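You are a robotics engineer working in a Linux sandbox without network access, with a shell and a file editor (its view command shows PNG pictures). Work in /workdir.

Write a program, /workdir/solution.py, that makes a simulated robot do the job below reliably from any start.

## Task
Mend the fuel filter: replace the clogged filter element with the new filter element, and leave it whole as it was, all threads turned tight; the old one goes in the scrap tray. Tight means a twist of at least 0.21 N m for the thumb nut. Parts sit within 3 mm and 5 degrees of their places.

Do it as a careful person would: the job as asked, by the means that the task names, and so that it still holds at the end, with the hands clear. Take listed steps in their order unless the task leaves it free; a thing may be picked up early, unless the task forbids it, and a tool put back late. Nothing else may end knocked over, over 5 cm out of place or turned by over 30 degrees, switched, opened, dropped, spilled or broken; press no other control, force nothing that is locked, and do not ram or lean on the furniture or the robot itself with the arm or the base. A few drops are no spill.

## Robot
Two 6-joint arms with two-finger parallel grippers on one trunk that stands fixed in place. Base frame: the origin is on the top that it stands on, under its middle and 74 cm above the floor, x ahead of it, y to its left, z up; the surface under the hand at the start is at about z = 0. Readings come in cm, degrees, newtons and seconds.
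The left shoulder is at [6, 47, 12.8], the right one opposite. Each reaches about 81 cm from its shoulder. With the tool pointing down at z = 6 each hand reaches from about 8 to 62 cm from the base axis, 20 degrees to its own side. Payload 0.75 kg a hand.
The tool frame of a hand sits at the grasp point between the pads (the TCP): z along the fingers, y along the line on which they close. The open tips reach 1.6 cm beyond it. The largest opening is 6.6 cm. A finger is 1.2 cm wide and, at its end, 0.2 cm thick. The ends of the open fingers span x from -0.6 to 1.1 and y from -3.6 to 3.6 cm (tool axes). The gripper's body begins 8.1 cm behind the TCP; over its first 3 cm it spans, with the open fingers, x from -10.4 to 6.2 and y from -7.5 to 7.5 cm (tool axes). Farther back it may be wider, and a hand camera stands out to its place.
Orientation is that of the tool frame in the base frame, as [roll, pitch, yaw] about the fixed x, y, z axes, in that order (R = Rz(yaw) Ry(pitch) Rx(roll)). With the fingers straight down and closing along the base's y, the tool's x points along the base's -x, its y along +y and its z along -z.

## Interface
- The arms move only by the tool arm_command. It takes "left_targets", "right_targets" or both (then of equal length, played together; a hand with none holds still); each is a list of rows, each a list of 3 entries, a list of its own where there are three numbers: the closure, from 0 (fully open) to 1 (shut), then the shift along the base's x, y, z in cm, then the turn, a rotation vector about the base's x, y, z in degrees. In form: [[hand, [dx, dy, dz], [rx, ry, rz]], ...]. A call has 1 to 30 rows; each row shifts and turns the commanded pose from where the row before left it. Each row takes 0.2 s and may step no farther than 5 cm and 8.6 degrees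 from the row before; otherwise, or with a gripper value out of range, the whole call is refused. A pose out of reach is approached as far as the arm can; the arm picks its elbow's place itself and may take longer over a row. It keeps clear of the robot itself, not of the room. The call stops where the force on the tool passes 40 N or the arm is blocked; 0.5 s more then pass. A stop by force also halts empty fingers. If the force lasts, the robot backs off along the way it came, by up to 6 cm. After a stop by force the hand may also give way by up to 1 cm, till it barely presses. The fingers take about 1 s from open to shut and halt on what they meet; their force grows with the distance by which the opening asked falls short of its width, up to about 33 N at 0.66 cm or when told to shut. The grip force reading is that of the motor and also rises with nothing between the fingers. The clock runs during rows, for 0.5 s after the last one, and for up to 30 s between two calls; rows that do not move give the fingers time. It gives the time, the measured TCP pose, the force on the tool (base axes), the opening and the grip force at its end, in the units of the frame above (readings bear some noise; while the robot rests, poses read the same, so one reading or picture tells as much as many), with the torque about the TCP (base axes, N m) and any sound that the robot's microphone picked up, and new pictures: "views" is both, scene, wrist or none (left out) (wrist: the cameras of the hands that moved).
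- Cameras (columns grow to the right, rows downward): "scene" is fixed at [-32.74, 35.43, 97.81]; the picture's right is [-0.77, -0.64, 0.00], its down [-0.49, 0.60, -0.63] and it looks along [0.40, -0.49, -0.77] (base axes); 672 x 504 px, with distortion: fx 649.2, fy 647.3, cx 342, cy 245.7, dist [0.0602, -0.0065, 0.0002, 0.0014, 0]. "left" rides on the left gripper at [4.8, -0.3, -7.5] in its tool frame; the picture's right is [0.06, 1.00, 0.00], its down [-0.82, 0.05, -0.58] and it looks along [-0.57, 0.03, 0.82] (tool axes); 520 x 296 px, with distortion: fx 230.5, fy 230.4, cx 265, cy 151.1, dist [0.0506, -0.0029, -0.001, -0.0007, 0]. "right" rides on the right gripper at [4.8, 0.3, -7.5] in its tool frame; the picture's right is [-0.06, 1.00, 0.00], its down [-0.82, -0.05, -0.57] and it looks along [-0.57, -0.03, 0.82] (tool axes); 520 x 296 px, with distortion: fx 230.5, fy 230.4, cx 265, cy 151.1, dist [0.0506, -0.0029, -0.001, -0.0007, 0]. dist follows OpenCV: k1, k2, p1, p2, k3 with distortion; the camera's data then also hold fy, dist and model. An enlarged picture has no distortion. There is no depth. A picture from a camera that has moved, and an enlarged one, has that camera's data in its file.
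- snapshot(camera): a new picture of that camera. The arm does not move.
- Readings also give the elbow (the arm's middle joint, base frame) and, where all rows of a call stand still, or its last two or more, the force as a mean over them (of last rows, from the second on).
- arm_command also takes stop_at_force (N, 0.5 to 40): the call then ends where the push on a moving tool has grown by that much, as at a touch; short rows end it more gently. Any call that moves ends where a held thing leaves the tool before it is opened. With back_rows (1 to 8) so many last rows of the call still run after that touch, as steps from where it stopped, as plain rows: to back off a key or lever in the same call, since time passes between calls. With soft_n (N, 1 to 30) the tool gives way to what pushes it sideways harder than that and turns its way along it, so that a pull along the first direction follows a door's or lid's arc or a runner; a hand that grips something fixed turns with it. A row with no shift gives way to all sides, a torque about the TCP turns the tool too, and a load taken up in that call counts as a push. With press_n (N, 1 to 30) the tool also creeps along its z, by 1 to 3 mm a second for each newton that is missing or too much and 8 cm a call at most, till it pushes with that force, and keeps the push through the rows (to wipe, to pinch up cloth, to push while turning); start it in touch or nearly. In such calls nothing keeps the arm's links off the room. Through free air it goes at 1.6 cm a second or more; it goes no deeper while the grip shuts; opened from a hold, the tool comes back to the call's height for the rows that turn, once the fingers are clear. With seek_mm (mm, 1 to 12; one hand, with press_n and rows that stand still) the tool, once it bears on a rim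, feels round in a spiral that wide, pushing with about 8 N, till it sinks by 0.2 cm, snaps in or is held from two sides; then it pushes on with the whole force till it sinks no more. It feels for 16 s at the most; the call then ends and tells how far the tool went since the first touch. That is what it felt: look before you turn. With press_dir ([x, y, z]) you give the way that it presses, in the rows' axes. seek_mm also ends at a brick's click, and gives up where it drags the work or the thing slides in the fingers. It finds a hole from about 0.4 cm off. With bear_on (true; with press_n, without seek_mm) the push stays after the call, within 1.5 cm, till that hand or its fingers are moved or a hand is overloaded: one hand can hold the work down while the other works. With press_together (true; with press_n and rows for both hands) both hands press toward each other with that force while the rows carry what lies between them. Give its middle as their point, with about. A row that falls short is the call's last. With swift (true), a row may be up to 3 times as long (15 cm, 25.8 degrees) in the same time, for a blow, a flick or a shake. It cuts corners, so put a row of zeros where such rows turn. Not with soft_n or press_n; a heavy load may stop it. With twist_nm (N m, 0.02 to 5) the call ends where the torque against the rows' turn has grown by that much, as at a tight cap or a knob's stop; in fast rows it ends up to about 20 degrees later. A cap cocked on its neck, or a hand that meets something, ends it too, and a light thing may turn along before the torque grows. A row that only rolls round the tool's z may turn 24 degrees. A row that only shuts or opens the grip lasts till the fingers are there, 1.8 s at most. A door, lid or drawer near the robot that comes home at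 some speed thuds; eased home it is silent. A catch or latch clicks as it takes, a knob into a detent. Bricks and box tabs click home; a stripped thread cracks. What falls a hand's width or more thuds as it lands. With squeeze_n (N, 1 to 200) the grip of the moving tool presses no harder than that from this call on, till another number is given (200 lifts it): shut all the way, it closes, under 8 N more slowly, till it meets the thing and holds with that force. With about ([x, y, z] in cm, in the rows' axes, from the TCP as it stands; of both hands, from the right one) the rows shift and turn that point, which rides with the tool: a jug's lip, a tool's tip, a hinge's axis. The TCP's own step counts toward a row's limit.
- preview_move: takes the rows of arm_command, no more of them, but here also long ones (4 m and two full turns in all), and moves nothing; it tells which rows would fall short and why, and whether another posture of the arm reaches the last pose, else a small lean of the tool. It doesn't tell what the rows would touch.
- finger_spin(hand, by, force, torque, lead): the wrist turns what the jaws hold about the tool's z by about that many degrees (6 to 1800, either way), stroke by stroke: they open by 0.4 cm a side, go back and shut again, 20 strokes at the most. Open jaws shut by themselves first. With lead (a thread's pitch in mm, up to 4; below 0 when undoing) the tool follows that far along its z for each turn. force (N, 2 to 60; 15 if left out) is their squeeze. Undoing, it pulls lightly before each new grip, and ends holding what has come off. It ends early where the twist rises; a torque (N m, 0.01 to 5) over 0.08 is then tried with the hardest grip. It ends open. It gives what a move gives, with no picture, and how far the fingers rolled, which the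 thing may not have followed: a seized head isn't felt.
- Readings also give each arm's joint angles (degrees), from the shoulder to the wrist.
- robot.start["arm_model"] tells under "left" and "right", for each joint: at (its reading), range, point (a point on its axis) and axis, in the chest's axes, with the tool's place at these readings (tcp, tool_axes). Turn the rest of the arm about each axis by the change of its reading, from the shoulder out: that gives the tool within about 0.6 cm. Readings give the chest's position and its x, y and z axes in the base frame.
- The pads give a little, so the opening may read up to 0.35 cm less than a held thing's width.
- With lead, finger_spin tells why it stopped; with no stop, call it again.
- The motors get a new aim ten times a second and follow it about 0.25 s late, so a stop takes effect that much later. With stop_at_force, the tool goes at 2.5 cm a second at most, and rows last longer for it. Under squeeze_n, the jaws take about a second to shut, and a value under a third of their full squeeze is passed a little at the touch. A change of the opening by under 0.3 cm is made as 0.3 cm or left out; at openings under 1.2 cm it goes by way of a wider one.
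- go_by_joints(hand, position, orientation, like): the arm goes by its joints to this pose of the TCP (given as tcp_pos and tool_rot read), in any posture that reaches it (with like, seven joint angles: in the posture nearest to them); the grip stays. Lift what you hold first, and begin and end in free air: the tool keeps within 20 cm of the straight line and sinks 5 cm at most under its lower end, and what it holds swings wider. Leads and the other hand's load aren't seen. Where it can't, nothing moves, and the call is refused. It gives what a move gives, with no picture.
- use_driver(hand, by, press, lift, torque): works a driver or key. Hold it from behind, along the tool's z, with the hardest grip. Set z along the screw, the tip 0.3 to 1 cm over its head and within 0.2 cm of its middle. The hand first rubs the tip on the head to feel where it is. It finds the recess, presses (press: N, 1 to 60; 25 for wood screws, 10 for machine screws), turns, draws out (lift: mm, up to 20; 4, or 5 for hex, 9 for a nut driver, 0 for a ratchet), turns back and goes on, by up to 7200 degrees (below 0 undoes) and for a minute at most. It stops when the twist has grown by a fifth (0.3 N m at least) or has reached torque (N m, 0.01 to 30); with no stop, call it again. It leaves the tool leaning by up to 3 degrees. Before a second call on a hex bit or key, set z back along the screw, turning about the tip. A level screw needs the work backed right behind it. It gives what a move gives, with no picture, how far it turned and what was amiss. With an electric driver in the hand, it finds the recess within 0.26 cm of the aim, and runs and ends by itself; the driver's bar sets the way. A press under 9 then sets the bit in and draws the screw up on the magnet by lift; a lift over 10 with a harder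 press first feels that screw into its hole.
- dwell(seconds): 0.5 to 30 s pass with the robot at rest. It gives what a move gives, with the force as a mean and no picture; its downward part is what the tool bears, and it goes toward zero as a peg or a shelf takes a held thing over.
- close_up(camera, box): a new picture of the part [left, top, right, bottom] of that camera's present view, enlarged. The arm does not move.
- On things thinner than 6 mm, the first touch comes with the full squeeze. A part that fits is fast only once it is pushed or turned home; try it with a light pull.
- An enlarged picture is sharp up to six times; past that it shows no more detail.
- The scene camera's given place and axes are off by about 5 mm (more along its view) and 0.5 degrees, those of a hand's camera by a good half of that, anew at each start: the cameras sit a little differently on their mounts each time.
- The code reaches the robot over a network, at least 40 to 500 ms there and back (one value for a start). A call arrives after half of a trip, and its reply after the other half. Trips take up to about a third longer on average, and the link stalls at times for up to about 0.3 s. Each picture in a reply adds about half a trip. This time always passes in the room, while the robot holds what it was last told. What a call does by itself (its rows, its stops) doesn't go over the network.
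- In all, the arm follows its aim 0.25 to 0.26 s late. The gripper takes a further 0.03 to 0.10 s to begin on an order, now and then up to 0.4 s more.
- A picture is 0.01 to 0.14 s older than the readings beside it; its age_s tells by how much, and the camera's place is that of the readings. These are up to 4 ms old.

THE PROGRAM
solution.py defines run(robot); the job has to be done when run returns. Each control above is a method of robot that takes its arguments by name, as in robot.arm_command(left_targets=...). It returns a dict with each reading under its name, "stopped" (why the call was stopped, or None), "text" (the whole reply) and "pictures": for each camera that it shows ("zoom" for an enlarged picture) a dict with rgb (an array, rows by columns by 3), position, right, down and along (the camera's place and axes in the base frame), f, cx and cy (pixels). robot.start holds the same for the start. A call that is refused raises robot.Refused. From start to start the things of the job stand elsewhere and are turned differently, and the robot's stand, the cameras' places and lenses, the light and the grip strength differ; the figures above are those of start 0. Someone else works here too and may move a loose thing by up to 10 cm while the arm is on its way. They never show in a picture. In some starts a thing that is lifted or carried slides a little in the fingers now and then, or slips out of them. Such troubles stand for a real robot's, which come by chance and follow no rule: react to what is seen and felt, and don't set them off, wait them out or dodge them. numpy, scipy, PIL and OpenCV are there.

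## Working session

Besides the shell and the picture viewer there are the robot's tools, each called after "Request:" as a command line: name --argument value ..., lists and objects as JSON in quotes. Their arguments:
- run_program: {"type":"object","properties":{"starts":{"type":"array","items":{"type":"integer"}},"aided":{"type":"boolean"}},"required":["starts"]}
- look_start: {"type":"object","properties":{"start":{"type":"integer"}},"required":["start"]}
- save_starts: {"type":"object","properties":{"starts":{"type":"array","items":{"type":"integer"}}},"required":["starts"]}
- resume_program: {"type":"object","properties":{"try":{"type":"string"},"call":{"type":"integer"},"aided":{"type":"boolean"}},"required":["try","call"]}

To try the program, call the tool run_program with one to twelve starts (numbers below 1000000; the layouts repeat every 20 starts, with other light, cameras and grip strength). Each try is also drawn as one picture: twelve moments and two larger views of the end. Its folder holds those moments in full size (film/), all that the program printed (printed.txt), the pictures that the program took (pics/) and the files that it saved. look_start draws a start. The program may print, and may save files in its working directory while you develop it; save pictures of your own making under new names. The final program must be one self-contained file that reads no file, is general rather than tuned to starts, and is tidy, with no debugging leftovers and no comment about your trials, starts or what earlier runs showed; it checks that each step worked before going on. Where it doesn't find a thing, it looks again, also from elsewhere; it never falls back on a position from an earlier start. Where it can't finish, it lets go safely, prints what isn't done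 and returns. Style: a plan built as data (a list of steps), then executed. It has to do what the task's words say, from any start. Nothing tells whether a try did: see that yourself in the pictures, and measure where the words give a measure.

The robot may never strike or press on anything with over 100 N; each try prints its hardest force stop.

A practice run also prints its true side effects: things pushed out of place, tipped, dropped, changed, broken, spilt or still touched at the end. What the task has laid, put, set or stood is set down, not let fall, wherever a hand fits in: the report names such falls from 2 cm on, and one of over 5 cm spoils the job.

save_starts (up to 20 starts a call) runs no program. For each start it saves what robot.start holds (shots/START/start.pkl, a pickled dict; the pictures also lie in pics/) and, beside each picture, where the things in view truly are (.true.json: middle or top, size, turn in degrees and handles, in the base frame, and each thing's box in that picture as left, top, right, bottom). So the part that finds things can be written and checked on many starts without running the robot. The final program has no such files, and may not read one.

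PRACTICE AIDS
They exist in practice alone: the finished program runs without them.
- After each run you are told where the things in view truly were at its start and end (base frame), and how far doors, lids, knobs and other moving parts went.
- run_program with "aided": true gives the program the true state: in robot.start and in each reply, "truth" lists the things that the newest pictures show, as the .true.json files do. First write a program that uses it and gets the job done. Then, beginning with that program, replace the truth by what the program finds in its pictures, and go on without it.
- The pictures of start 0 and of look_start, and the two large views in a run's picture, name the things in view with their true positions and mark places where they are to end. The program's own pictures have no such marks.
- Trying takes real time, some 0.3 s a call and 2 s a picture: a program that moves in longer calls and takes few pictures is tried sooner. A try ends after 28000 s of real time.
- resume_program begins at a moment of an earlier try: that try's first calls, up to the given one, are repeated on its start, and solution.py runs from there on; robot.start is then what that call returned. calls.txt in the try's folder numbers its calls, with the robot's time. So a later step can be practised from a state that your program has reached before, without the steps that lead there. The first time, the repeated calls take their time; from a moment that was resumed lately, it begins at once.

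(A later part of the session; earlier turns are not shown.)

```bash
cd /workdir && ls && wc -l src/*.py dev/*.py && cat build.sh && cat src/10_head.py src/20_shapes.py
```

```text
__pycache__
build.sh
dev
mont.py
pics
runs
shots
solution.py
src
start0
   118 src/10_head.py
   158 src/20_shapes.py
   149 src/30_vision.py
   148 src/35_finding.py
   194 src/40_arm.py
   102 src/45_eyes.py
   165 src/50_bench.py
   339 src/60_hand.py
    91 src/65_nut.py
   283 src/70_job.py
    51 dev/cal.py
   129 dev/dbg.py
    11 dev/err.py
    19 dev/exp1.py
    15 dev/exp10.py
    15 dev/exp11.py
    22 dev/exp2.py
    12 dev/exp3.py
    18 dev/exp4.py
    24 dev/exp5.py
    24 dev/exp6.py
     9 dev/exp7.py
    18 dev/exp8.py
     9 dev/exp9.py
    80 dev/geo.py
    11 dev/geo2.py
    19 dev/lay.py
     5 dev/lib.py
    44 dev/lib0.py
    12 dev/maps.py
    99 dev/mock.py
    12 dev/plot.py
    11 dev/pole.py
    15 dev/refit.py
    23 dev/res9.py
    17 dev/stage.py
     2 dev/sub.py
     9 dev/t1.py
    13 dev/t2.py
    13 dev/t3.py
    10 dev/t4.py
    15 dev/tbare.py
    10 dev/tcls.py
    22 dev/tfind.py
    82 dev/trk.py
  2647 total
cd /workdir; cat src/*.py dev/dbg.py "$@" > solution.py; python3 -m py_compile solution.py
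"""Replace the element of a fuel filter: nut off, cover off, elements swapped, cover on, nut tight.

Lengths are in cm and angles in degrees. Poses are 4 x 4 matrices in the base frame.
"""
from collections import namedtuple

import cv2
import numpy as np
from numpy.linalg import inv, norm
from scipy.ndimage import maximum_filter1d
from scipy.optimize import least_squares
from scipy.sparse.csgraph import dijkstra
from scipy.spatial.transform import Rotation


class Trouble(Exception):
    """A step did not work out, but may be tried again."""


# ---------------------------------------------------------------- geometry

UP = np.array([0.0, 0.0, 1.0])


def unit(v):
    return v / (norm(v, axis=-1, keepdims=True) + 1e-12)


def frame(rotation=None, place=(0, 0, 0)):
    pose = np.eye(4)
    pose[:3, 3] = place
    if rotation is not None:
        pose[:3, :3] = rotation
    return pose


def shift(x=0.0, y=0.0, z=0.0):
    return frame(place=(x, y, z))


def turn(x=0.0, y=0.0, z=0.0):
    return frame(cv2.Rodrigues(np.radians(np.array([x, y, z], float)))[0])


def from_vector(v):
    """The pose with this shift and rotation vector."""
    return shift(*v[:3]) @ turn(*v[3:])


def to_vector(pose):
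    return np.r_[pose[:3, 3], Rotation.from_matrix(pose[:3, :3]).as_rotvec(degrees=True)]


def change(a, b):
    """The shift and the turn, both in base axes, that lead from pose a to pose b."""
    return to_vector(frame(b[:3, :3] @ a[:3, :3].T, b[:3, 3] - a[:3, 3]))


def changed(pose, v):
    return frame(turn(*v[3:])[:3, :3] @ pose[:3, :3], pose[:3, 3] + v[:3])


def apply(pose, points):
    return np.asarray(points, float) @ pose[:3, :3].T + pose[:3, 3]


def axes_frame(axes, place):
    u, _, vt = np.linalg.svd(np.array(axes, float).T)
    return frame(u @ vt, place)


def bearing(v):
    return np.degrees(np.arctan2(v[1], v[0]))


def heading(angle):
    return np.array([np.cos(np.radians(angle)), np.sin(np.radians(angle)), 0.0])


def wrap(angle):
    return (angle + 180) % 360 - 180


def lean(pose):
    """The angle between the pose's z and the upright."""
    return np.degrees(np.arccos(np.clip(pose[2, 2], -1, 1)))


def swing(a, b):
    """The least rotation that takes direction a to direction b."""
    return frame(Rotation.align_vectors([b], [a])[0].as_matrix())


def straight(corners, pace):
    """Poses along straight lines through the corners, the first left out, at most pace cm or 7 degrees apart."""
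    poses = []
    for a, b in zip(corners, corners[1:]):
        step = change(a, b)
        count = int(max(norm(step[:3]) / pace, norm(step[3:]) / 7)) + 1
        poses += [changed(a, step * (k + 1) / count) for k in range(count)]
    return poses


def apart(a, b):
    """The level distance between two poses."""
    return norm(a[:2, 3] - b[:2, 3])


def yaw_of(pose):
    """The bearing square to the pose's y: for a hand, the way that its camera looks."""
    return bearing(pose[:2, 1]) - 90


def hand_pose(place, yaw, tilt=0.0):
    """Fingers down, the camera looking toward yaw, the tips raised that way by tilt."""
    return shift(*place) @ turn(z=yaw) @ turn(y=180 - tilt)


# ---------------------------------------------------------------- shapes

# What an edge looks like, going from inside a shape to outside it.
DARK, BRASS, BRIGHT, EITHER = range(4)
# An edge point is a row: place (3), tangent (3), outward direction (3), tone.


class Lathe:
    """A turned shape. Its profile runs from the top's middle outward and down.

    Each corner is (radius, height, tone of the outline from there on, tone of the ring there).
    A face seen at a slant whose sine is under gloss mirrors the room, and so is outside the outline.
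    """

    def __init__(self, *corners, gloss=0.0):
        self.corners, self.gloss = np.array([corner[:2] for corner in corners], float), gloss
        self.outlines = [corner[2] for corner in corners]
        self.rings = [corner[3] if len(corner) > 3 else None for corner in corners]
        self.sides = np.diff(self.corners, axis=0)
        self.normals = unit(np.c_[-self.sides[:, 1], self.sides[:, 0]])
        self.radius, self.height = self.corners.max(0)

    @staticmethod
    def spun(profile, angles):
        """(radial, axial) pairs as vectors at these angles round the axis."""
        profile = np.broadcast_to(profile, (len(angles), 2))
        return np.c_[profile[:, 0] * np.cos(angles), profile[:, 0] * np.sin(angles), profile[:, 1]]

    def edges(self, eye):
        rows = []
        for k in range(1, len(self.sides)):
            count = max(20, int(38 * np.sqrt(self.corners[k, 0])))
            angles = (np.arange(count) + 0.5) * 2 * np.pi / count
            points = self.spun(self.corners[k], angles)
            before, after = ((unit(eye - points) * self.spun(normal, angles)).sum(1) > self.gloss
                             for normal in self.normals[k - 1:k + 1])
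            if self.rings[k] is not None:
                tone, shown = self.rings[k], before | after
                outward = -unit(np.where(after[:, None], self.sides[k], self.sides[k - 1]))
            elif self.outlines[k] is not None and self.normals[k - 1] @ self.sides[k] < 0:
                tone, shown, outward = self.outlines[k], before != after, self.normals[k - 1] + self.normals[k]
            else:
                continue
            tangents = self.spun((1, 0), angles + np.pi / 2)
            rows.append(np.c_[points, tangents, self.spun(outward, angles), np.full(count, tone)][shown])
        for corner, side, normal, tone in zip(self.corners, self.sides, self.normals, self.outlines):
            if tone is None or normal[0] < 0.3 or norm(side) < 0.25:
                continue
            depth = self.gloss * norm(eye - (0, 0, corner[1])) - normal[1] * (eye[2] - corner[1])
            graze = (corner[0] + depth / normal[0]) / (norm(eye[:2]) + 1e-6)
            if abs(graze) < 0.97:
                count = max(1, int(norm(side) / 0.35))
                along = corner + np.outer((np.arange(count) + 0.5) / count, side)
                for sign in (1, -1):
                    angles = np.full(count, np.arctan2(eye[1], eye[0]) + sign * np.arccos(graze))
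                    rows.append(np.c_[self.spun(along, angles), self.spun(unit(side), angles),
                                      self.spun(normal, angles), np.full(count, tone)])
        return np.vstack(rows)

    def hides(self, eye, points):
        length = norm(eye - points, axis=1)
        (x, y, z), (dx, dy, dz) = points.T, unit(eye - points).T
        hidden = np.zeros(len(points), bool)
        for (r0, z0), (r1, z1) in zip(self.corners[:-1], self.corners[1:]):
            if z0 == z1:
                t = (z0 - z) / (dz + 1e-12)
                radius = np.hypot(x + t * dx, y + t * dy)
                hidden |= (t > 0.06) & (t < length) & (radius >= min(r0, r1)) & (radius <= max(r0, r1))
                continue
            slope = (r1 - r0) / (z1 - z0)
            radius = r0 + slope * (z - z0)
            a = dx * dx + dy * dy - (slope * dz) ** 2 + 1e-12
            b = x * dx + y * dy - radius * slope * dz
            square = b * b - a * (x * x + y * y - radius * radius)
            for sign in (1, -1):
                t = (-b + sign * np.sqrt(np.maximum(square, 0))) / a
                within = (z + t * dz >= min(z0, z1)) & (z + t * dz <= max(z0, z1))
                hidden |= (square > 1e-6) & (t > 0.06) & (t < length) & within
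        return hidden


class Flat:
    """A shape given by fixed edges, which hides nothing."""

    def __init__(self, edges):
        self.rows = np.vstack(edges)

    def edges(self, eye):
        return self.rows

    def hides(self, eye, points):
        return np.zeros(len(points), bool)


def straight_edge(a, b, outward, tone, count):
    a, b = np.array(a, float), np.array(b, float)
    points = a + np.outer(np.linspace(0.08, 0.9, count), b - a)
    return np.c_[points, np.tile(np.r_[unit(b - a), outward, tone], (count, 1))]


class Plate(Flat):
    """The filter's black foot with its four bright bolts."""

    HALF = np.array([6.53, 5.03])

    def __init__(self):
        angles = np.arange(12) * np.pi / 6
        outward, tangents = Lathe.spun((1, 0), angles), Lathe.spun((1, 0), angles + np.pi / 2)
        super().__init__([np.c_[(5.45 * a, 3.95 * b, 0.82) + 0.447 * outward, tangents, outward, np.full(12, BRIGHT)]
                          for a in (1, -1) for b in (1, -1)])

    def edges(self, eye):
        rows = [self.rows]
        for outward in np.array([[1, 0], [0, 1], [-1, 0], [0, -1]]):
            middle, half = outward * self.HALF, outward[::-1] * self.HALF
            z = 0.0 if (eye[:2] - middle) @ outward > 0 else 0.62
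            rows.append(straight_edge([*(middle - half), z], [*(middle + half), z], [*outward, 0], DARK, 20))
        return np.vstack(rows)


def finger_edges(width):
    """The outline of both fingertips in the tool frame, as the hand's camera sees it."""
    lines = [((0.6, 0.0, 1.577), (-0.205, 0.0, 1.568), (0, -1, 1)),
             ((-0.205, 0.0, 1.568), (-1.147, 0.265, -0.944), (-1, -1, 0)),
             ((0.808, 0.018, 1.576), (1.219, 0.916, -0.443), (1, 0, 1))]
    gap = np.array([0, width / 2, 0])
    return Flat([straight_edge((a + gap) * side, (b + gap) * side, outward * side, DARK, 14)
                 for a, b, outward in lines for side in np.array([[1, 1, 1], [1, -1, 1]])])


def element(pleats, caps):
    """pleats is the tone of their outline, and caps that of the end caps against them."""
    return Lathe((0.9, 0, None), (0.9, 8.2, None, BRIGHT), (2.62, 8.2, DARK), (2.7, 8.12, DARK), (2.7, 7.9, caps),
                 (2.6, 7.9, pleats), (2.6, 0.3, None), (2.7, 0.3, caps), (2.7, 0.08, DARK), (2.62, 0, DARK),
                 (0.9, 0, None, DARK), (0.9, 8.2, None))


NUT = Lathe((0.425, 0, None), (0.425, 1.8, None, BRASS), (1.526, 1.8, BRASS), (1.606, 1.72, BRASS),
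            (1.606, 0.58, BRASS), (0.9, 0.58, BRASS), (0.9, 0, BRASS), (0.425, 0, None, DARK), (0.425, 1.8, None))
COVER = Lathe((0.6, 3.6, None), (0.6, 5.72, None), (0.68, 5.8, None, EITHER), (1.5, 5.8, DARK), (1.6, 5.7, DARK),
              (1.6, 4.02, None), (3.55, 4.02, DARK), (3.7, 3.87, DARK), (3.7, 0, DARK), (3.4, 0, None),
              (3.4, 3.6, None), (0.6, 3.6, None), gloss=0.2)
NEW_ELEMENT, OLD_ELEMENT = element(BRASS, DARK), element(DARK, EITHER)
BOWL = Lathe((0, 13.9, None), (0.4, 13.9, None), (0.4, 12.2, None), (0.52, 12.2, None), (0.52, 1.8, None),
             (3.05, 1.8, None), (3.05, 7.45, None, BRIGHT), (3.25, 7.45, None), (3.25, 6.7, None),
             (3.83, 6.7, EITHER), (3.83, 1.1, None, DARK), (3.84, 0.65, None), (0, 0.65, None))
PLATE = Plate()

# One finger's bulk in the tool frame, y counted from its pad.
FINGER = np.array([(x * half, y, z) for half, thick, z in ((0.7, 0.25, 1.7), (1.4, 1.2, -1.0), (1.9, 3.2, -4.0))
                   for x in (1, -1) for y in (-0.05, thick)])
# The bulk behind the fingers: the rail with the camera on its near side, the bracket on its far side, the wrist.
PALM = np.array([(x, y, -7.0) for x in (-2.5, 0, 2.5, 6.5) for y in np.linspace(-7.5, 7.5, 7)] +
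                [(x, y, z) for x in (-10.4, -7.8, -5.2) for y in (-3, 0, 3) for z in (-8.1, -11)] +
                [(x, y, z) for x in (-4, 4) for y in (-4, 0, 4) for z in (-11, -15, -19, -23)])
HAND = np.vstack([PALM] + [(FINGER + (0, 3.3, 0)) * (1, side, 1) for side in (1, -1)])
```

```bash
cd /workdir && cat src/30_vision.py
```

```text
# ---------------------------------------------------------------- seeing

def given_pose(picture):
    return axes_frame([picture["right"], picture["down"], picture["along"]], picture["position"])


class View:
    """A picture, and the pose of the camera that took it."""

    def __init__(self, picture, pose):
        self.rgb, self.pose = picture["rgb"], pose
        self.size = np.array(self.rgb.shape[1::-1])
        self.focal = picture["f"]
        self.matrix = np.array([[picture["f"], 0, picture["cx"]],
                                [0, picture.get("fy", picture["f"]), picture["cy"]], [0, 0, 1]])
        self.distortion = np.array(picture.get("dist", np.zeros(5)), float)
        self.colour = cv2.GaussianBlur(self.rgb.astype(np.float32), (0, 0), 0.8)
        self.tones = np.dstack([self.colour.mean(2), self.colour[..., 0] - self.colour[..., 2]])
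        self.blind = np.zeros(self.rgb.shape[:2], np.uint8)

    @property
    def eye(self):
        return self.pose[:3, 3]

    def depth(self, points):
        return (np.asarray(points) - self.eye) @ self.pose[:3, 2]

    def pixels(self, points):
        local = (np.asarray(points) - self.eye) @ self.pose[:3, :3]
        x, y = (local[..., k] / np.maximum(local[..., 2], 0.5) for k in (0, 1))
        k1, k2, p1, p2, _ = self.distortion
        r2 = np.minimum(x * x + y * y, 4.0)
        gain = 1 + k1 * r2 + k2 * r2 * r2
        bent = np.stack([x * gain + 2 * p1 * x * y + p2 * (r2 + 2 * x * x),
                         y * gain + p1 * (r2 + 2 * y * y) + 2 * p2 * x * y], -1)
        return bent * self.matrix.diagonal()[:2] + self.matrix[:2, 2]

    def sample(self, image, pixels):
        pixels = np.asarray(pixels, np.float32)
        grid = pixels if pixels.ndim == 3 else pixels[None]
        values = cv2.remap(image, grid[..., 0], grid[..., 1], cv2.INTER_LINEAR, borderMode=cv2.BORDER_REPLICATE)
        return values if pixels.ndim == 3 else values[0]

    def shows(self, pixels):
        inside = ((pixels > 3) & (pixels < self.size - 4)).all(-1)
        return inside & (self.sample(self.blind, pixels) == 0)

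    def paint(self, image, points, value):
        """Fill the hull of these points in an image of the view."""
        hull = cv2.convexHull(np.clip(self.pixels(points), -1e4, 1e4).round().astype(np.int32))
        cv2.fillConvexPoly(image, hull, value)

    def blank(self, points):
        """Disregard what lies behind the hull of these points."""
        self.paint(self.blind, points, 255)


def outline(view, model, pose, others=()):
    """The edge points of a model (shapes, each at its height) that nothing hides from the camera."""
    eye = apply(inv(pose), view.eye)
    rows = np.vstack([shape.edges(eye - (0, 0, z)) + np.r_[0, 0, z, np.zeros(7)] for shape, z in model])
    for shape, place in [(shape, pose @ shift(z=z)) for shape, z in model] + list(others):
        rows = rows[~shape.hides(apply(inv(place), view.eye), apply(inv(place) @ pose, rows[:, :3]))]
    return rows


def in_picture(view, rows, pose):
    """The pixels of edge points and their outward normals in the picture."""
    pixels, ahead, outside = (view.pixels(apply(pose, rows[:, :3] + 0.01 * step))
                              for step in (0, rows[:, 3:6], rows[:, 6:9]))
    normals = unit(ahead - pixels)[:, ::-1] * (-1, 1)
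    return pixels, normals * np.sign(((outside - pixels) * normals).sum(1))[:, None]


def contrast(slopes, tones):
    """How much the changes in brightness and in yellowness speak for an edge of each tone."""
    light, yellow = slopes[..., 0], slopes[..., 1]
    return np.select([tones == DARK, tones == BRIGHT, tones == BRASS], [light, -light, -yellow], abs(light))


def nearest_edges(view, pixels, normals, tones, reach):
    """For each point, how far along its normal the best edge lies, and how clear that is (0 to 1)."""
    steps = np.arange(-reach - 2, reach + 2.01, 0.5)
    line = pixels[:, None] + steps[None, :, None] * normals[:, None]
    across = (normals[:, ::-1] * (-1, 1))[:, None]
    profile = sum(view.sample(view.tones, line + side * across) for side in (-1.5, 0, 1.5)) / 3
    rise, steps = contrast(profile[:, 4:] - profile[:, :-4], tones[:, None]), steps[3:-3]
    level = np.where(tones[:, None] == BRASS, 30, (profile[:, 5:-1, 0] + profile[:, 1:-5, 0]) / 6 + 8)
    before, middle, after = rise[:, :-2], rise[:, 1:-1], rise[:, 2:]
    clear = np.where((middle >= before) & (middle > after), np.clip(middle / level, 0, 1), 0)
    best = np.arange(len(pixels)), np.argmax(clear * np.exp(-0.5 * (steps / reach) ** 2), 1)
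    bend = np.minimum(before[best] - 2 * middle[best] + after[best], -1e-6)
    return steps[best[1]] + 0.25 * np.clip((before[best] - after[best]) / bend, -2, 2), clear[best]


def best_slide(view, rows, pose, span):
    """The slide across the picture, of up to span pixels, that lays an outline best on its edges."""
    stride = max(1.0, span / 22)
    pixels, normals = in_picture(view, rows[::2], pose)
    smooth = cv2.GaussianBlur(view.tones, (0, 0), max(1.0, stride))
    grid = np.arange(-span, span + 0.01, stride)
    slides = np.stack(np.meshgrid(grid, grid), -1).reshape(-1, 2)
    spots = pixels[None] + slides[:, None]
    slopes = view.sample(smooth, spots + stride * normals) - view.sample(smooth, spots - stride * normals)
    votes = np.clip(contrast(slopes, rows[None, ::2, 9]), -10, 25) * view.shows(spots)
    return slides[np.argmax(votes.sum(1) * (1 - 0.15 * (norm(slides, axis=1) / span) ** 2))]


Fit = namedtuple("Fit", "pose weight support count")


def fit(view, model, pose, freedom, pivot, search=0.0, reach=0.4, others=()):
    """Lay a model's outline on the picture's edges.

    freedom is how far the pose may be off along and about the axes of pivot, a frame given in the pose's own.
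    search and reach (cm) bound the first slide of the whole outline and each point's look for its edge.
    support is the share of the points in view that end on an edge.
    """
    start, nothing = pose @ pivot, Fit(pose, np.zeros((6, 6)), 0.0, 0)
    scale = view.focal / max(view.depth(start[:3, 3]), 4.0)
    rows = outline(view, model, pose, others)
    if len(rows) < 12:
        return nothing
    if search:
        pose = shift(*view.pose[:3, :2] @ best_slide(view, rows, pose, search * scale) / scale) @ pose
    prior = np.diag(1 / np.array(freedom, float) ** 2)
    nudges = [pivot @ from_vector(v) @ inv(pivot) for v in np.eye(6) * 1e-3]
    for span in np.geomspace(max(reach * scale, 2.5), 2.0, 6):
        rows = outline(view, model, pose, others)
        if len(rows) >= 12:
            rows = rows[view.shows(view.pixels(apply(pose, rows[:, :3])))]
        if len(rows) < 12:
            return nothing
        pixels, normals = in_picture(view, rows, pose)
        offsets, clear = nearest_edges(view, pixels, normals, rows[:, 9], span)
        jacobian = np.stack([((view.pixels(apply(pose @ nudge, rows[:, :3])) - pixels) * normals).sum(1) * 1e3
                             for nudge in nudges], 1)
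        step, spread = np.zeros(6), max(0.6, span / 4)
        for _ in range(5):
            misses = offsets - jacobian @ step
            weights = np.where(clear > 0.12, clear, 0) / (1 + (misses / spread) ** 2) / (2.5 * spread) ** 2
            weight = jacobian.T @ (weights[:, None] * jacobian)
            step = np.linalg.solve(weight + prior,
                                   jacobian.T @ (weights * offsets) - prior @ to_vector(inv(start) @ pose @ pivot))
        pose = pose @ pivot @ from_vector(step) @ inv(pivot)
    good = (clear > 0.15) & (abs(misses) < max(1.0, 0.04 * scale))
    return Fit(pose, weight, good.mean(), good.sum())
```

```bash
cd /workdir && cat src/35_finding.py src/40_arm.py
```

```text
# ---------------------------------------------------------------- finding things on the table

PLAIN, BLACK, YELLOW, RED, UNSEEN = range(5)
TABLE_LOW, TABLE_HIGH = np.array([-18.0, -72.0]), np.array([66.0, 72.0])


def drum(radius, low, high):
    """Points that enclose a cylinder."""
    angles = np.arange(16) * np.pi / 8
    return np.vstack([Lathe.spun((radius, z), angles) for z in (low, high)])


def block(x, y, low, high):
    return np.array([(a, b, z) for a in (-x, x) for b in (-y, y) for z in (low, high)])


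def table_grid(low, high, cell, z=0.0):
    x, y = np.meshgrid(*(np.arange(a, b, cell) for a, b in zip(low, high)), indexing="ij")
    return np.dstack([x, y, np.full_like(x, z)])


def top_view(view, image, grid, unseen):
    """What an image of the view shows at each point of a grid."""
    pixels = view.pixels(grid)
    ahead = view.depth(grid) > 0.55 * norm(grid - view.eye, axis=-1)
    values = cv2.remap(image, *pixels.astype(np.float32).transpose(2, 0, 1), cv2.INTER_NEAREST)
    return np.where(view.shows(pixels) & ahead, values, unseen).astype(np.uint8)


def balanced(view):
    """The picture's colours as shares of the bare table's."""
    grid = table_grid((0, -45), (40, 45), 1.0)
    seen = top_view(view, np.ones_like(view.blind), grid, 0) > 0
    colours = view.sample(view.colour, view.pixels(grid))[seen] if seen.sum() > 200 else view.colour.reshape(-1, 3)
    light = colours.mean(1)
    return view.colour / np.median(colours[light > 0.6 * np.percentile(light, 90)], axis=0)


def colour_classes(view):
    red, green, blue = balanced(view).transpose(2, 0, 1)
    return np.select([(red > 2 * green) & (red > 0.22), (red + green > 3.1 * blue + 0.08) & (red > 0.9 * green),
                      red + green + blue < 1.25], [RED, YELLOW, BLACK], PLAIN).astype(np.uint8)


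def stencil(eye, pieces, pose, level, cell):
    """The colour classes of a thing and of a margin round it, as the eye sees them against a level."""
    outlines = []
    for points, colour in sorted(((apply(pose, points), colour) for points, colour in pieces),
                                 key=lambda piece: (piece[0].mean(0) - eye) @ pose[:3, 2] *
                                 np.sign((eye - pose[:3, 3]) @ pose[:3, 2])):
        cast = eye[:2] + (points[:, :2] - eye[:2]) * ((eye[2] - level) / (eye[2] - points[:, 2]))[:, None]
        outlines.append(((cast - pose[:2, 3]) / cell, colour))
    half = int(max(abs(points).max() for points, _ in outlines)) + 6
    image = np.full((2 * half + 1,) * 2, UNSEEN, np.uint8)
    for points, colour in outlines:
        cv2.fillConvexPoly(image, cv2.convexHull(((points[:, ::-1] + half) * 16).astype(np.int32)), colour, shift=4)
    distance = cv2.distanceTransform((image == UNSEEN).astype(np.uint8), cv2.DIST_L2, 3)
    return image, (distance > 1) & (distance < 4.5)


Match = namedtuple("Match", "score pose")


def matches(view, pieces, postures, known=(), low=TABLE_LOW, high=TABLE_HIGH):
    """The places where a thing of these coloured pieces may be, best first, with a score up to 1.

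    known are the pieces, in the base frame, of other things that must not be taken for it.
    """
    classes, colours, found = colour_classes(view), [colour for _, colour in pieces], []
    for points, colour in known:
        if colour in colours:
            view.paint(classes, points, UNSEEN)
    cell, reach = 0.3, 11
    for posture in postures:
        heights = np.vstack([apply(posture, points) for points, _ in pieces])[:, 2]
        if view.eye[2] < heights.max() + 6:
            continue
        level = heights.mean()
        tiles = table_grid(low + reach * cell, high + reach * cell, 2 * reach * cell)
        ground = top_view(view, classes, table_grid(low, high + 2 * reach * cell, cell, level), UNSEEN)
        coloured = cv2.dilate(np.uint8(np.isin(ground, colours)), np.ones((2 * reach + 1,) * 2))
        for index in np.argwhere(coloured[reach::2 * reach, reach::2 * reach][:len(tiles), :len(tiles[0])]):
            tile = shift(*tiles[tuple(index)]) @ posture
            image, margin = stencil(view.eye, pieces, tile, level, cell)
            span = (len(image) // 2 + reach) * cell
            grid = table_grid(tile[:2, 3] - span, tile[:2, 3] + span + cell / 2, cell, level)
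            seen = top_view(view, classes, grid, UNSEEN)
            tests = [(image == colour, seen == colour) for colour in np.unique(image) if colour != UNSEEN]
            tests.append((margin, ~np.isin(seen, colours)))
            shares = [cv2.matchTemplate(np.float32(np.where(seen == UNSEEN, 0.4, right)),
                                        np.float32(where / where.sum()), cv2.TM_CCORR) for where, right in tests]
            scores = np.prod(np.maximum(shares, 0), axis=0) ** (2 / len(shares))
            best = np.unravel_index(scores.argmax(), scores.shape)
            found.append(Match(scores[best], shift(*(np.array(best) - reach) * cell) @ tile))
    return distinct(found)


def distinct(found):
    """The best matches that lie apart from each other."""
    kept = []
    for match in sorted(found, key=lambda match: -match.score):
        if match.score > 0.2 and all(norm(match.pose[:2, 3] - other.pose[:2, 3]) > 4 for other in kept):
            kept.append(match)
    return kept


FILTER_PIECES = [(block(6.5, 5, 0, 0.6), BLACK), (drum(3.7, 0.6, 10.8), BLACK),
                 (drum(1.6, 10.8, 13.2), BLACK), (drum(1.6, 13.2, 14.4), YELLOW)]
NEW_PIECES = [(drum(2.7, 0, 0.3), BLACK), (drum(2.65, 0.3, 7.9), YELLOW), (drum(2.7, 7.9, 8.2), BLACK)]
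OLD_PIECES = [(drum(2.7, 0, 8.2), BLACK)]
COVER_PIECES = [(drum(3.7, 0, 4), BLACK), (drum(1.6, 4, 5.8), BLACK)]
NUT_PIECES = [(drum(1.6, 0.5, 1.8), YELLOW)]
TRAY_PIECES = [(block(7.5, 6.5, 0, 3.5), RED)]


class Table:
    """Where the pictures have shown bare table."""

    CELL = 0.5

    def __init__(self):
        self.grid = table_grid(TABLE_LOW, TABLE_HIGH, self.CELL)
        self.bare = np.zeros(self.grid.shape[:2], np.uint8)
        self.rooms = np.zeros(self.bare.shape)

    def add(self, view):
        colour = balanced(view)
        light = colour.mean(2) + 0.01
        relief = cv2.morphologyEx(light, cv2.MORPH_GRADIENT, np.ones((3, 3)))
        even = (light > 0.5) & (np.ptp(colour, axis=2) < 0.13 * light) & (relief < 0.09 * light)
        seen = top_view(view, cv2.erode(np.uint8(even), np.ones((3, 3))), self.grid, 0)
        disc = cv2.getStructuringElement(cv2.MORPH_ELLIPSE, (11, 11))
        self.note(self.bare | cv2.morphologyEx(seen, cv2.MORPH_OPEN, disc))

    def strike_out(self, place):
        self.note(self.bare & (norm(self.grid[..., :2] - place[:2, 3], axis=2) > 4))

    def note(self, bare):
        inside, outside = (cv2.distanceTransform(cells, cv2.DIST_L2, 5) for cells in (bare, 1 - bare))
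        self.bare, self.rooms = bare, (inside - outside) * self.CELL

    def room(self, points):
        """How far each point is from the bare table's border; below 0 outside it."""
        index = ((np.asarray(points)[..., :2] - TABLE_LOW) / self.CELL).round().astype(int)
        index = np.clip(index, 0, np.array(self.bare.shape) - 1)
        return self.rooms[index[..., 0], index[..., 1]]


# ---------------------------------------------------------------- arms

JOINTS = [0, 1, 3, 4, 5, 6]
OPEN_WIDTH = 6.6
LEAST_BEND = 10.0  # the wrist is kept from lining up with the forearm
STILL = np.array([0.06, 0.12, 0.15, 0.12, 0.15, 0.2])


class Arm:
    """One arm, driven in true poses.

    Its joints read off by `offsets`, and friction keeps each `slack` behind its aim.
    Both are learnt while it works.
    """

    def __init__(self, link, side):
        self.link, self.side = link, side
        start = link.reply
        model = start["arm_model"][side]
        chest = axes_frame(start["chest axes"], start["chest position"])
        self.zero = np.array(model["at"])[JOINTS]
        self.limits = np.array(model["range"])[JOINTS]
        self.limits[4, 0] = LEAST_BEND
        self.points = apply(chest, model["point"])[JOINTS]
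        self.axes = unit(np.array(model["axis"])[JOINTS] @ chest[:3, :3].T)
        self.home = chest @ axes_frame(model["tool_axes"], model["tcp"])
        self.shoulder = self.points[1]
        self.wrist = apply(inv(self.home), self.points[4])
        self.span = norm(self.points[2] - self.shoulder) + norm(self.points[4] - self.points[2])
        self.roll_sign = np.sign(self.axes[5] @ self.home[:3, 2])
        self.offsets = np.zeros(6)
        self.slack = np.array([0.25, 0.7, 0.6, 0.2, 0.15, 0.3])
        self.way, self.bias = np.zeros(6), np.zeros(6)
        self.goal, self.moved = self.joints(), np.zeros(6, bool)
        self.mount = inv(self.reading()) @ given_pose(link.robot.start["pictures"][side])
        self.aim = self.holding(self.joints())
        self.closure, self.emptied = 0.0, False

    def value(self, name):
        return np.array(self.link.reply[f"{self.side}_{name}"])

    def reading(self):
        rotation = Rotation.from_euler("xyz", self.value("tool_rot"), degrees=True)
        return frame(rotation.as_matrix(), self.value("tcp_pos"))

    def joints(self):
        """The joint readings, refined by the finer reading of the tool's place."""
        joints = self.value("joint angles")[JOINTS]
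        pose, jacobian = self.chain(joints)
        weights = np.array([10, 10, 10, 1, 1, 1])
        rows = np.r_[jacobian * weights[:, None], np.eye(6)]
        errors = np.r_[change(pose, self.reading()) * weights, np.zeros(6)]
        return joints + np.linalg.lstsq(rows, errors, rcond=None)[0]

    def chain(self, joints):
        """The tool's pose and the arm's Jacobian at these joint angles."""
        pose, axes, points = np.eye(4), [], []
        for axis, point, angle in zip(self.axes, self.points, joints - self.zero):
            axes.append(pose[:3, :3] @ axis)
            points.append(apply(pose, point))
            rotation = cv2.Rodrigues(axis * np.radians(angle))[0]
            pose = pose @ frame(rotation, point - rotation @ point)
        pose = pose @ self.home
        levers = np.radians(np.cross(axes, pose[:3, 3] - np.array(points)))
        return pose, np.c_[levers, axes].T

    def pose(self):
        return self.chain(self.joints() + self.offsets)[0]

    def holding(self, joints):
        """The command under which the arm, sagging at shoulder and elbow, rests at these readings."""
        reach = norm(apply(self.chain(joints)[0], self.wrist)[:2] - self.shoulder[:2])
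        return self.chain(joints - np.array([0, 0.034 * reach - 0.55, 0.7, 0, 0, 0]))[0]

    def facing(self, place):
        return bearing(np.asarray(place)[:2] - self.shoulder[:2])

    def rolled(self):
        """The wrist's roll about the tool's z."""
        return self.joints()[5] * self.roll_sign

    def spare(self, pose):
        """How much farther than to this pose the arm could stretch."""
        return self.span - norm(apply(pose, self.wrist) - self.shoulder)

    def leeway(self, joints):
        """How far the joints are from their limits."""
        return min((joints - self.limits[:, 0]).min(), (self.limits[:, 1] - joints).min())

    def solve(self, pose, near=None):
        """The joint readings at a pose, elbow up, or just short of it at full stretch; None if out of reach."""
        wrist, short = apply(pose, self.wrist), max(0.0, 0.8 - self.spare(pose))
        if short > 2:
            return None
        pose = shift(*short * unit(self.shoulder - wrist)) @ pose
        joints = near
        if near is None:
            waist = wrap(self.facing(wrist) - self.facing(self.points[4])) * self.axes[0, 2]
            joints = np.array([self.zero[0] + waist, 15, 70, 0, 80, 0])
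            joints[5] = to_vector(inv(self.chain(joints)[0]) @ pose)[5] * self.roll_sign
        for _ in range(25):
            reached, jacobian = self.chain(joints + self.offsets)
            error = change(reached, pose)
            if norm(error) < 0.01:
                joints = wrap(joints) if near is None else joints
                return joints if self.leeway(joints) > 2 else None
            step = np.linalg.lstsq(jacobian, error, rcond=None)[0]
            joints = joints + step * min(1.0, 30 / abs(step).max())
        return None

    def play(self, aims, **options):
        """Command these poses, one a row. True if the arm went through all of them."""
        rows = []
        for aim in aims:
            step = change(self.aim, aim)
            count = int(max(norm(step[:3]) / 4.9, norm(step[3:]) / 8.4)) + 1
            rows += [[self.closure, (step[:3] / count).tolist(), (step[3:] / count).tolist()]] * count
            self.aim = aim
        return self.send(rows, **options)

    def send(self, rows, **options):
        for first in range(0, len(rows), 30):
            targets = {f"{self.side}_targets": rows[first:first + 30]}
            stopped = self.link.call("arm_command", **targets, **options)["stopped"]
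            self.emptied = "left the tool" in str(stopped)
            if stopped:
                self.aim = self.holding(self.joints())
                return False
        return True

    def follow(self, poses, **options):
        """Go through these poses, each joint's aim leading it by its slack. True if the arm went through."""
        aims, last = [], self.joints()
        self.goal, self.moved = last, np.zeros(6, bool)
        for pose in poses:
            self.goal = self.solve(pose, self.goal)
            if self.goal is None:
                raise Trouble(f"the {self.side} arm cannot reach {pose[:3, 3].round(1)}")
            moving = abs(self.goal - last) > STILL
            self.way = np.where(moving, np.sign(self.goal - last), self.way)
            last, self.moved = np.where(moving, self.goal, last), self.moved | moving
            aims.append(self.holding(self.goal + self.bias + self.way * self.slack))
        return self.play(aims, **options)

    def learn(self):
        """After a short move through free air, correct slack and bias by where the joints came to rest."""
        error = np.clip(self.joints() - self.goal, -0.5, 0.5)
        self.slack = np.clip(self.slack - 0.3 * error * self.way * self.moved, 0.05, 1.5)
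        self.bias = np.clip(self.bias - 0.3 * error, -0.8, 0.8)

    def relax(self):
        """Stop pushing."""
        self.way = np.zeros(6)
        self.play([self.holding(self.joints() + self.bias)])

    def trim(self):
        """In free air, rock the joints ever less, so that they come to rest on their aim."""
        centre = self.joints() + self.bias
        pose, jacobian = self.chain(centre)
        way = np.sign(np.linalg.solve(jacobian, np.r_[0, 0, 0, heading(self.facing(pose[:3, 3]) + 45)]))
        sizes = [1.0, 1.0, -1.0, -1.0, 0.8, 0.8, -0.65, -0.65, 0.5, 0.5, -0.4, -0.4, 0.2, 0.0]
        through = self.play([self.holding(centre + size * way * (1.6 * self.slack + 0.3)) for size in sizes])
        self.aim, self.way, self.bias = self.holding(self.joints()), np.zeros(6), np.zeros(6)
        return through

    def between(self, start, goal):
        """Poses on the way that the joints take from start to goal."""
        first, last = self.solve(start, self.joints()), self.solve(goal)
        if first is None or last is None:
            raise Trouble(f"the {self.side} arm cannot reach {goal[:3, 3].round(1)}")
        count = int((abs(last - first) / (3, 3, 4, 6, 6, 7)).max()) + 2
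        return [self.chain(joints + self.offsets)[0] for joints in np.linspace(first, last, count)]

    def swung(self, pose, ahead, up):
        """The pose, moved about this far ahead and up by waist and shoulder alone."""
        lever = pose[:3, 3] - self.shoulder
        rise = np.cross(heading(self.facing(apply(pose, self.wrist))), UP) * up / max(norm(lever[:2]), 15)
        sweep = -UP * np.sign(lever[1]) * ahead / max(abs(lever[1]), 15)
        return shift(*self.shoulder) @ turn(*np.degrees(sweep)) @ turn(*np.degrees(rise)) @ shift(*-self.shoulder) @ pose

    def grip(self, width):
        """Set the fingers to this opening; 0 shuts them. Returns the opening that they end at."""
        self.closure = float(np.clip(1 - width / OPEN_WIDTH, 0, 1))
        self.play([self.aim] * 2)
        return float(self.value("width"))

    def roll(self, angle, pace=23.0, rest=0, **options):
        """Roll about the tool's own axis, then stand still for some rows. True if the arm went through."""
        count = int(abs(angle) / pace) + 1
        rows = [[self.closure, [0, 0, 0], (self.aim[:3, 2] * angle / count).tolist()]] * count
        self.aim = self.aim @ turn(z=angle)
        return self.send(rows + [[self.closure, [0, 0, 0], [0, 0, 0]]] * rest, **options)
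```

```bash
cd /workdir && cat src/45_eyes.py src/50_bench.py
```

```text
# ---------------------------------------------------------------- cameras

class Link:
    """The robot, with its newest readings."""

    def __init__(self, robot):
        self.robot, self.reply = robot, dict(robot.start)

    def call(self, name, **arguments):
        try:
            reply = getattr(self.robot, name)(**arguments)
        except self.robot.Refused as refusal:
            raise Trouble(f"{name} was refused: {refusal}") from refusal
        self.reply.update(reply)
        return reply


class Camera:
    """The scene camera, or the one on an arm."""

    def __init__(self, link, arm=None):
        self.link, self.arm, self.name = link, arm, arm.side if arm else "scene"
        self.lens = link.robot.start["pictures"][self.name]
        self.stand = given_pose(self.lens)

    def pose(self):
        return self.arm.pose() @ self.arm.mount if self.arm else self.stand

    def view(self, picture, fingers=False):
        view = View(picture, self.pose())
        if self.arm and not fingers:
            for side in (1, -1):
                view.blank(apply(self.arm.pose(), (FINGER + (0, self.arm.value("width") / 2, 0)) * (1, side, 1)))
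        return view

    def look(self):
        return self.view(self.link.call("snapshot", camera=self.name)["pictures"][self.name])

    def look_at(self, points, fingers=False):
        """An enlarged picture that holds these points."""
        whole = View(self.lens, self.pose())
        pixels = np.clip(whole.pixels(points), 0, whole.size)
        half = whole.size / 2 * np.clip((np.ptp(pixels, axis=0) / whole.size).max(), 1 / 5, 1)
        middle = np.clip((pixels.min(0) + pixels.max(0)) / 2, half, whole.size - half)
        box = np.r_[middle - half, middle + half].round().astype(int).tolist()
        return self.view(self.link.call("close_up", camera=self.name, box=box)["pictures"]["zoom"], fingers)


def around(pose, radius, low, high):
    """Points that enclose a cylinder about the pose's z."""
    return apply(pose, drum(radius, low, high))


Sighting = namedtuple("Sighting", "joints seen root")
PIVOT = shift(z=10)  # the point of the filter that its fits turn about


class Calibration:
    """An arm's joint offsets, its camera's mount and the filter's place, from what that camera saw."""

    def __init__(self, arm, filter_pose):
        self.arm, self.filter = arm, filter_pose
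        self.first_mount, self.first_filter, self.state = arm.mount, filter_pose, np.zeros(15)
        self.of_filter, self.of_fingers = [], []
        self.usual = [arm.solve(hand_pose(arm.shoulder * (1, 1, 0) + r * heading(arm.facing((20, 0))) + (0, 0, 14),
                                          arm.facing((20, 0)))) for r in (35, 50)]

    def sighting(self, view, found, pivot, floor):
        """floor: the doubt, in cm and degrees, that is left however sharp the picture is."""
        doubt = inv(found.weight + 1e-3 * np.eye(6)) + np.diag(np.repeat(floor, 3) ** 2)
        return Sighting(self.arm.joints(), inv(view.pose) @ found.pose @ pivot,
                        np.linalg.cholesky(inv(doubt)).T)

    def add_filter(self, view, found):
        self.of_filter.append(self.sighting(view, found, PIVOT, (0.02, 0.05)))
        self.solve()

    def add_fingers(self, view, found):
        self.of_fingers.append(self.sighting(view, found, shift(), (0.02, 0.05)))
        self.solve()

    def unpack(self, state):
        place = shift(*state[12:14]) @ self.first_filter @ turn(z=state[14])
        return state[:6], self.first_mount @ from_vector(state[6:12]), place

    def misfit(self, state):
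        offsets, mount, place = self.unpack(state)
        chain = self.arm.chain
        parts = [state / np.r_[4, 1, 1, 4, 1, 5, [0.25] * 3, [0.35] * 3, 1.5, 1.5, 10]]
        parts += [change(chain(joints)[0], chain(joints + offsets)[0])[:3] / 0.6 for joints in self.usual]
        parts += [s.root @ to_vector(inv(mount @ s.seen)) for s in self.of_fingers]
        parts += [s.root @ to_vector(inv(chain(s.joints + offsets)[0] @ mount @ s.seen) @ place @ PIVOT)
                  for s in self.of_filter]
        return np.concatenate(parts)

    def solve(self):
        self.state = least_squares(self.misfit, self.state, loss="soft_l1", f_scale=3.0, max_nfev=20).x
        self.arm.offsets, self.arm.mount, self.filter = self.unpack(self.state)




# ---------------------------------------------------------------- the things of the job

ON_FILTER, LOOSE, IN_HAND, LOST = range(4)
STUD_TOP, PLATE_TOP, TRAY_FLOOR = 13.9, 0.62, 0.4
TRAY_HALF = np.array([7.3, 6.3])
CRUISE = 10.0  # nothing passes over the table lower than this
PINCH = 1.2  # where the pads bear, along the tool's z

# hold is the part's pose in the tool frame, and tilt the angle between the hand and the part's axis.
Grip = namedtuple("Grip", "hold width tilt")


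def grips(height, width, tilts, aside=0.0):
    """The ways to pinch a part at a height. A slanting fingertip is drawn back, so that it reaches no deeper."""
    return [Grip(inv(hand_pose((0, aside, height + 0.38 * np.sin(np.radians(2 * abs(tilt)))), 0, tilt) @
                     shift(z=-PINCH)), width, tilt) for tilt in tilts]


class Part:
    """A loose part. Its pose is that of its foot, which rests at the height seat when on the filter.

    leans are the angles at which it can rest on the table, and perches the heights at which the filter can catch it.
    """

    def __init__(self, name, shape, pieces, seat, leans, perches, grips):
        self.name, self.shape, self.pieces, self.seat = name, shape, pieces, seat
        self.leans, self.perches, self.grips = leans, perches, grips
        self.state, self.pose, self.reversible = ON_FILTER, None, 180 not in leans
        self.play = 1.3 if shape is NUT else 0.5  # how far over its seat it is still on the filter
        self.centre = shift(z=shape.height / 2)
        self.upright = next(grip for grip in grips if grip.tilt == 0)

    def bulk(self, margin=0.0):
        radius, height = self.shape.radius + margin, self.shape.height + margin
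        return np.vstack([drum(radius, -margin, height), drum(radius / 2, -margin, height)])

    def middle(self, pose):
        return (pose @ self.centre)[:3, 3]

    def pivot(self, pose):
        """The base's axes at the part's middle, in the part's frame."""
        return inv(pose) @ shift(*self.middle(pose))

    def alike(self, pose, yaws):
        """Poses in which the part lies the same: turned about its axis to these yaws, or end for end if that is so."""
        axes = [pose[:3, 2], -pose[:3, 2]] if self.reversible else [pose[:3, 2]]
        ways = [heading(yaw) for yaw in yaws] if abs(pose[2, 2]) > 0.85 else [UP, -UP]
        return np.array([frame(np.c_[np.cross(y, z), y, z], self.middle(pose)) @ inv(self.centre)
                         for z in axes for y in unit(np.cross(z, ways))])

    def postures(self, lean, step):
        """The part at rest at this lean, its middle over the origin, turned round in steps."""
        pose = turn(y=lean) @ inv(self.centre)
        radii, heights = self.shape.corners.T
        pose = shift(z=-apply(pose, np.c_[radii, 0 * radii, heights])[:, 2].min()) @ pose
        return [turn(z=yaw) @ pose for yaw in range(0, 180 if self.reversible else 360, step if lean % 180 else 360)]

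    def rests(self, step):
        return [pose for lean in self.leans for pose in self.postures(lean, step)]


def make_parts():
    slants = range(-70, 71, 10)
    by_wall = [grip for side in (1, -1) for grip in grips(1.2, 0.4, (-160, -150, -140, 140, 150, 160, 180), 3.5 * side)]
    parts = {"nut": Part("thumb nut", NUT, NUT_PIECES, 12.6, (0, 90, 180), (13.2, 10.8),
                         grips(1.05, 3.1, range(-170, 181, 10))),
             "cover": Part("cover", COVER, COVER_PIECES, 6.8, (0, 90, 139.4, 180), (6.8, 10.3),
                           grips(4.75, 3.1, slants) + by_wall),
             "old": Part("clogged element", OLD_ELEMENT, OLD_PIECES, 1.8, (0, 90), (1.8, 7.45),
                         grips(6.8, 5.3, range(-90, 91, 10))),
             "new": Part("new element", NEW_ELEMENT, NEW_PIECES, 1.8, (0, 90), (1.8, 7.45),
                         grips(6.8, 5.3, range(-90, 91, 10)))}
    parts["new"].state = LOST
    return parts


class Bench:
    """What is known of the table and of the things on it."""

    def __init__(self):
        self.table, self.parts = Table(), make_parts()
        self.filter, self.tray = None, None
        self.fixtures = [(0.0, 0.0, 4.5, 8.0)]

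    def fitted(self, but=None):
        """The filter as it stands: its shapes, each at its height."""
        return [(PLATE, 0), (BOWL, 0)] + [(part.shape, part.seat) for part in self.parts.values()
                                          if part.state == ON_FILTER and part is not but]

    def pieces(self):
        """The coloured pieces of all that is known, a little enlarged."""
        pieces = [(drum(radius + 1, 0, height) + (x, y, 0), BLACK) for x, y, radius, height in self.fixtures]
        pieces += [(apply(self.filter, points), colour) for points, colour in
                   ((block(6.8, 5.3, 0, 0.6), BLACK), (drum(4.1, 0, 7.5), BLACK), (block(7.2, 1.1, 2, 4.5), YELLOW))]
        for part in self.parts.values():
            if part.state in (ON_FILTER, LOOSE):
                pose = part.pose if part.state == LOOSE else self.filter @ shift(z=part.seat)
                pieces += [(apply(pose, part.bulk(0.5)), colour) for _, colour in part.pieces]
        return pieces

    def on_filter(self, place):
        return apart(place, self.filter) < 4.5 and place[2, 3] > 1.5

    def in_tray(self, point, margin=0.0):
        return self.tray is not None and (abs(apply(inv(self.tray), point)[:2]) < TRAY_HALF - margin).all()

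    def floor(self, point):
        """The height of what lies under a point."""
        on_plate = (abs(apply(inv(self.filter), point)[:2]) < PLATE.HALF).all()
        return PLATE_TOP if on_plate else TRAY_FLOOR if self.in_tray(point) else 0.0

    def obstacles(self, but=None, with_filter=True):
        """Upright cylinders round all that is known: x, y, radius, height."""
        rows = list(self.fixtures)
        if self.filter is not None and with_filter:
            rows += [(*self.filter[:2, 3], *size) for size in ((3.9, 10.9), (1.7, 14.4))]
            rows += [(*apply(self.filter, (x, 0, 0))[:2], 1.0, 4.5) for x in (-6, -4.5, 4.5, 6)]
        if self.tray is not None:
            wall = np.array([(a, b) for side in (1, -1) for along in np.linspace(-1, 1, 11)
                             for a, b in ((side, along), (along, side))]) * TRAY_HALF
            rows += [(*apply(self.tray, (x, y, 0))[:2], 0.5, 3.5) for x, y in wall]
        for part in self.parts.values():
            if part.state == LOOSE and part is not but:
                points = apply(part.pose, part.bulk())
                middle = points.mean(0)[:2]
                rows.append((*middle, norm(points[:, :2] - middle, axis=1).max(), points[:, 2].max()))
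        return np.array(rows)

    def rise(self, points):
        """How far the points must rise to pass over everything, the board that leans behind the filter too."""
        rows, floors = self.obstacles(), np.full(len(points), CRUISE)
        if self.filter is not None:
            floors = np.clip(1.6 * (points[:, 0] - self.filter[0, 3] - 5), CRUISE, 28)
        near = norm(points[:, None, :2] - rows[:, :2], axis=2) < rows[:, 2] + 1.5
        return max(0.0, (np.maximum(np.where(near, rows[:, 3] + 1.5, 0).max(1), floors) - points[:, 2]).max())

    def risk(self, points):
        """How deep the points may be in unknown things, taken to slope up from the bare table's border."""
        return max(0.0, (1.5 * (2 - self.table.room(points)) - points[:, 2]).max())

    def free_spots(self, count=40, spacing=3.0):
        """Places to set a part down at: on bare table and near the filter, the best first."""
        points, rows, spots = self.table.grid[::3, ::3].reshape(-1, 3), self.obstacles(), []
        room = np.minimum(self.table.room(points),
                          (norm(points[:, None, :2] - rows[:, :2], axis=2) - rows[:, 2] - 1).min(1))
        room = np.minimum(room, norm(points[:, :2] - (-6, 0), axis=1) - 11)
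        cost = norm(points - self.filter[:3, 3], axis=1) - 4 * np.minimum(room, 7.5)
        for point in points[room > 4.5][np.argsort(cost[room > 4.5])]:
            if len(spots) < count and not self.in_tray(point) and all(norm(point - spot) > spacing for spot in spots):
                spots.append(point)
        return [shift(*spot) for spot in spots]


def clearance(points, cylinders):
    """The least distance of the points from upright cylinders; below 0 inside one."""
    beside = norm(points[:, None, :2] - cylinders[:, :2], axis=2) - cylinders[:, 2]
    return np.maximum(beside, points[:, 2:] - cylinders[:, 3]).min()


def past_pole(points):
    """How far ahead the points must move to keep clear of the robot's pole, which leans back from the origin."""
    fronts = 2.7 - 0.37 * np.maximum(points[:, 2], 7) + np.sqrt(np.maximum(4.5 ** 2 - points[:, 1] ** 2, 0))
    return max(0.0, np.where(abs(points[:, 1]) < 4.5, fronts - points[:, 0], 0).max())
```

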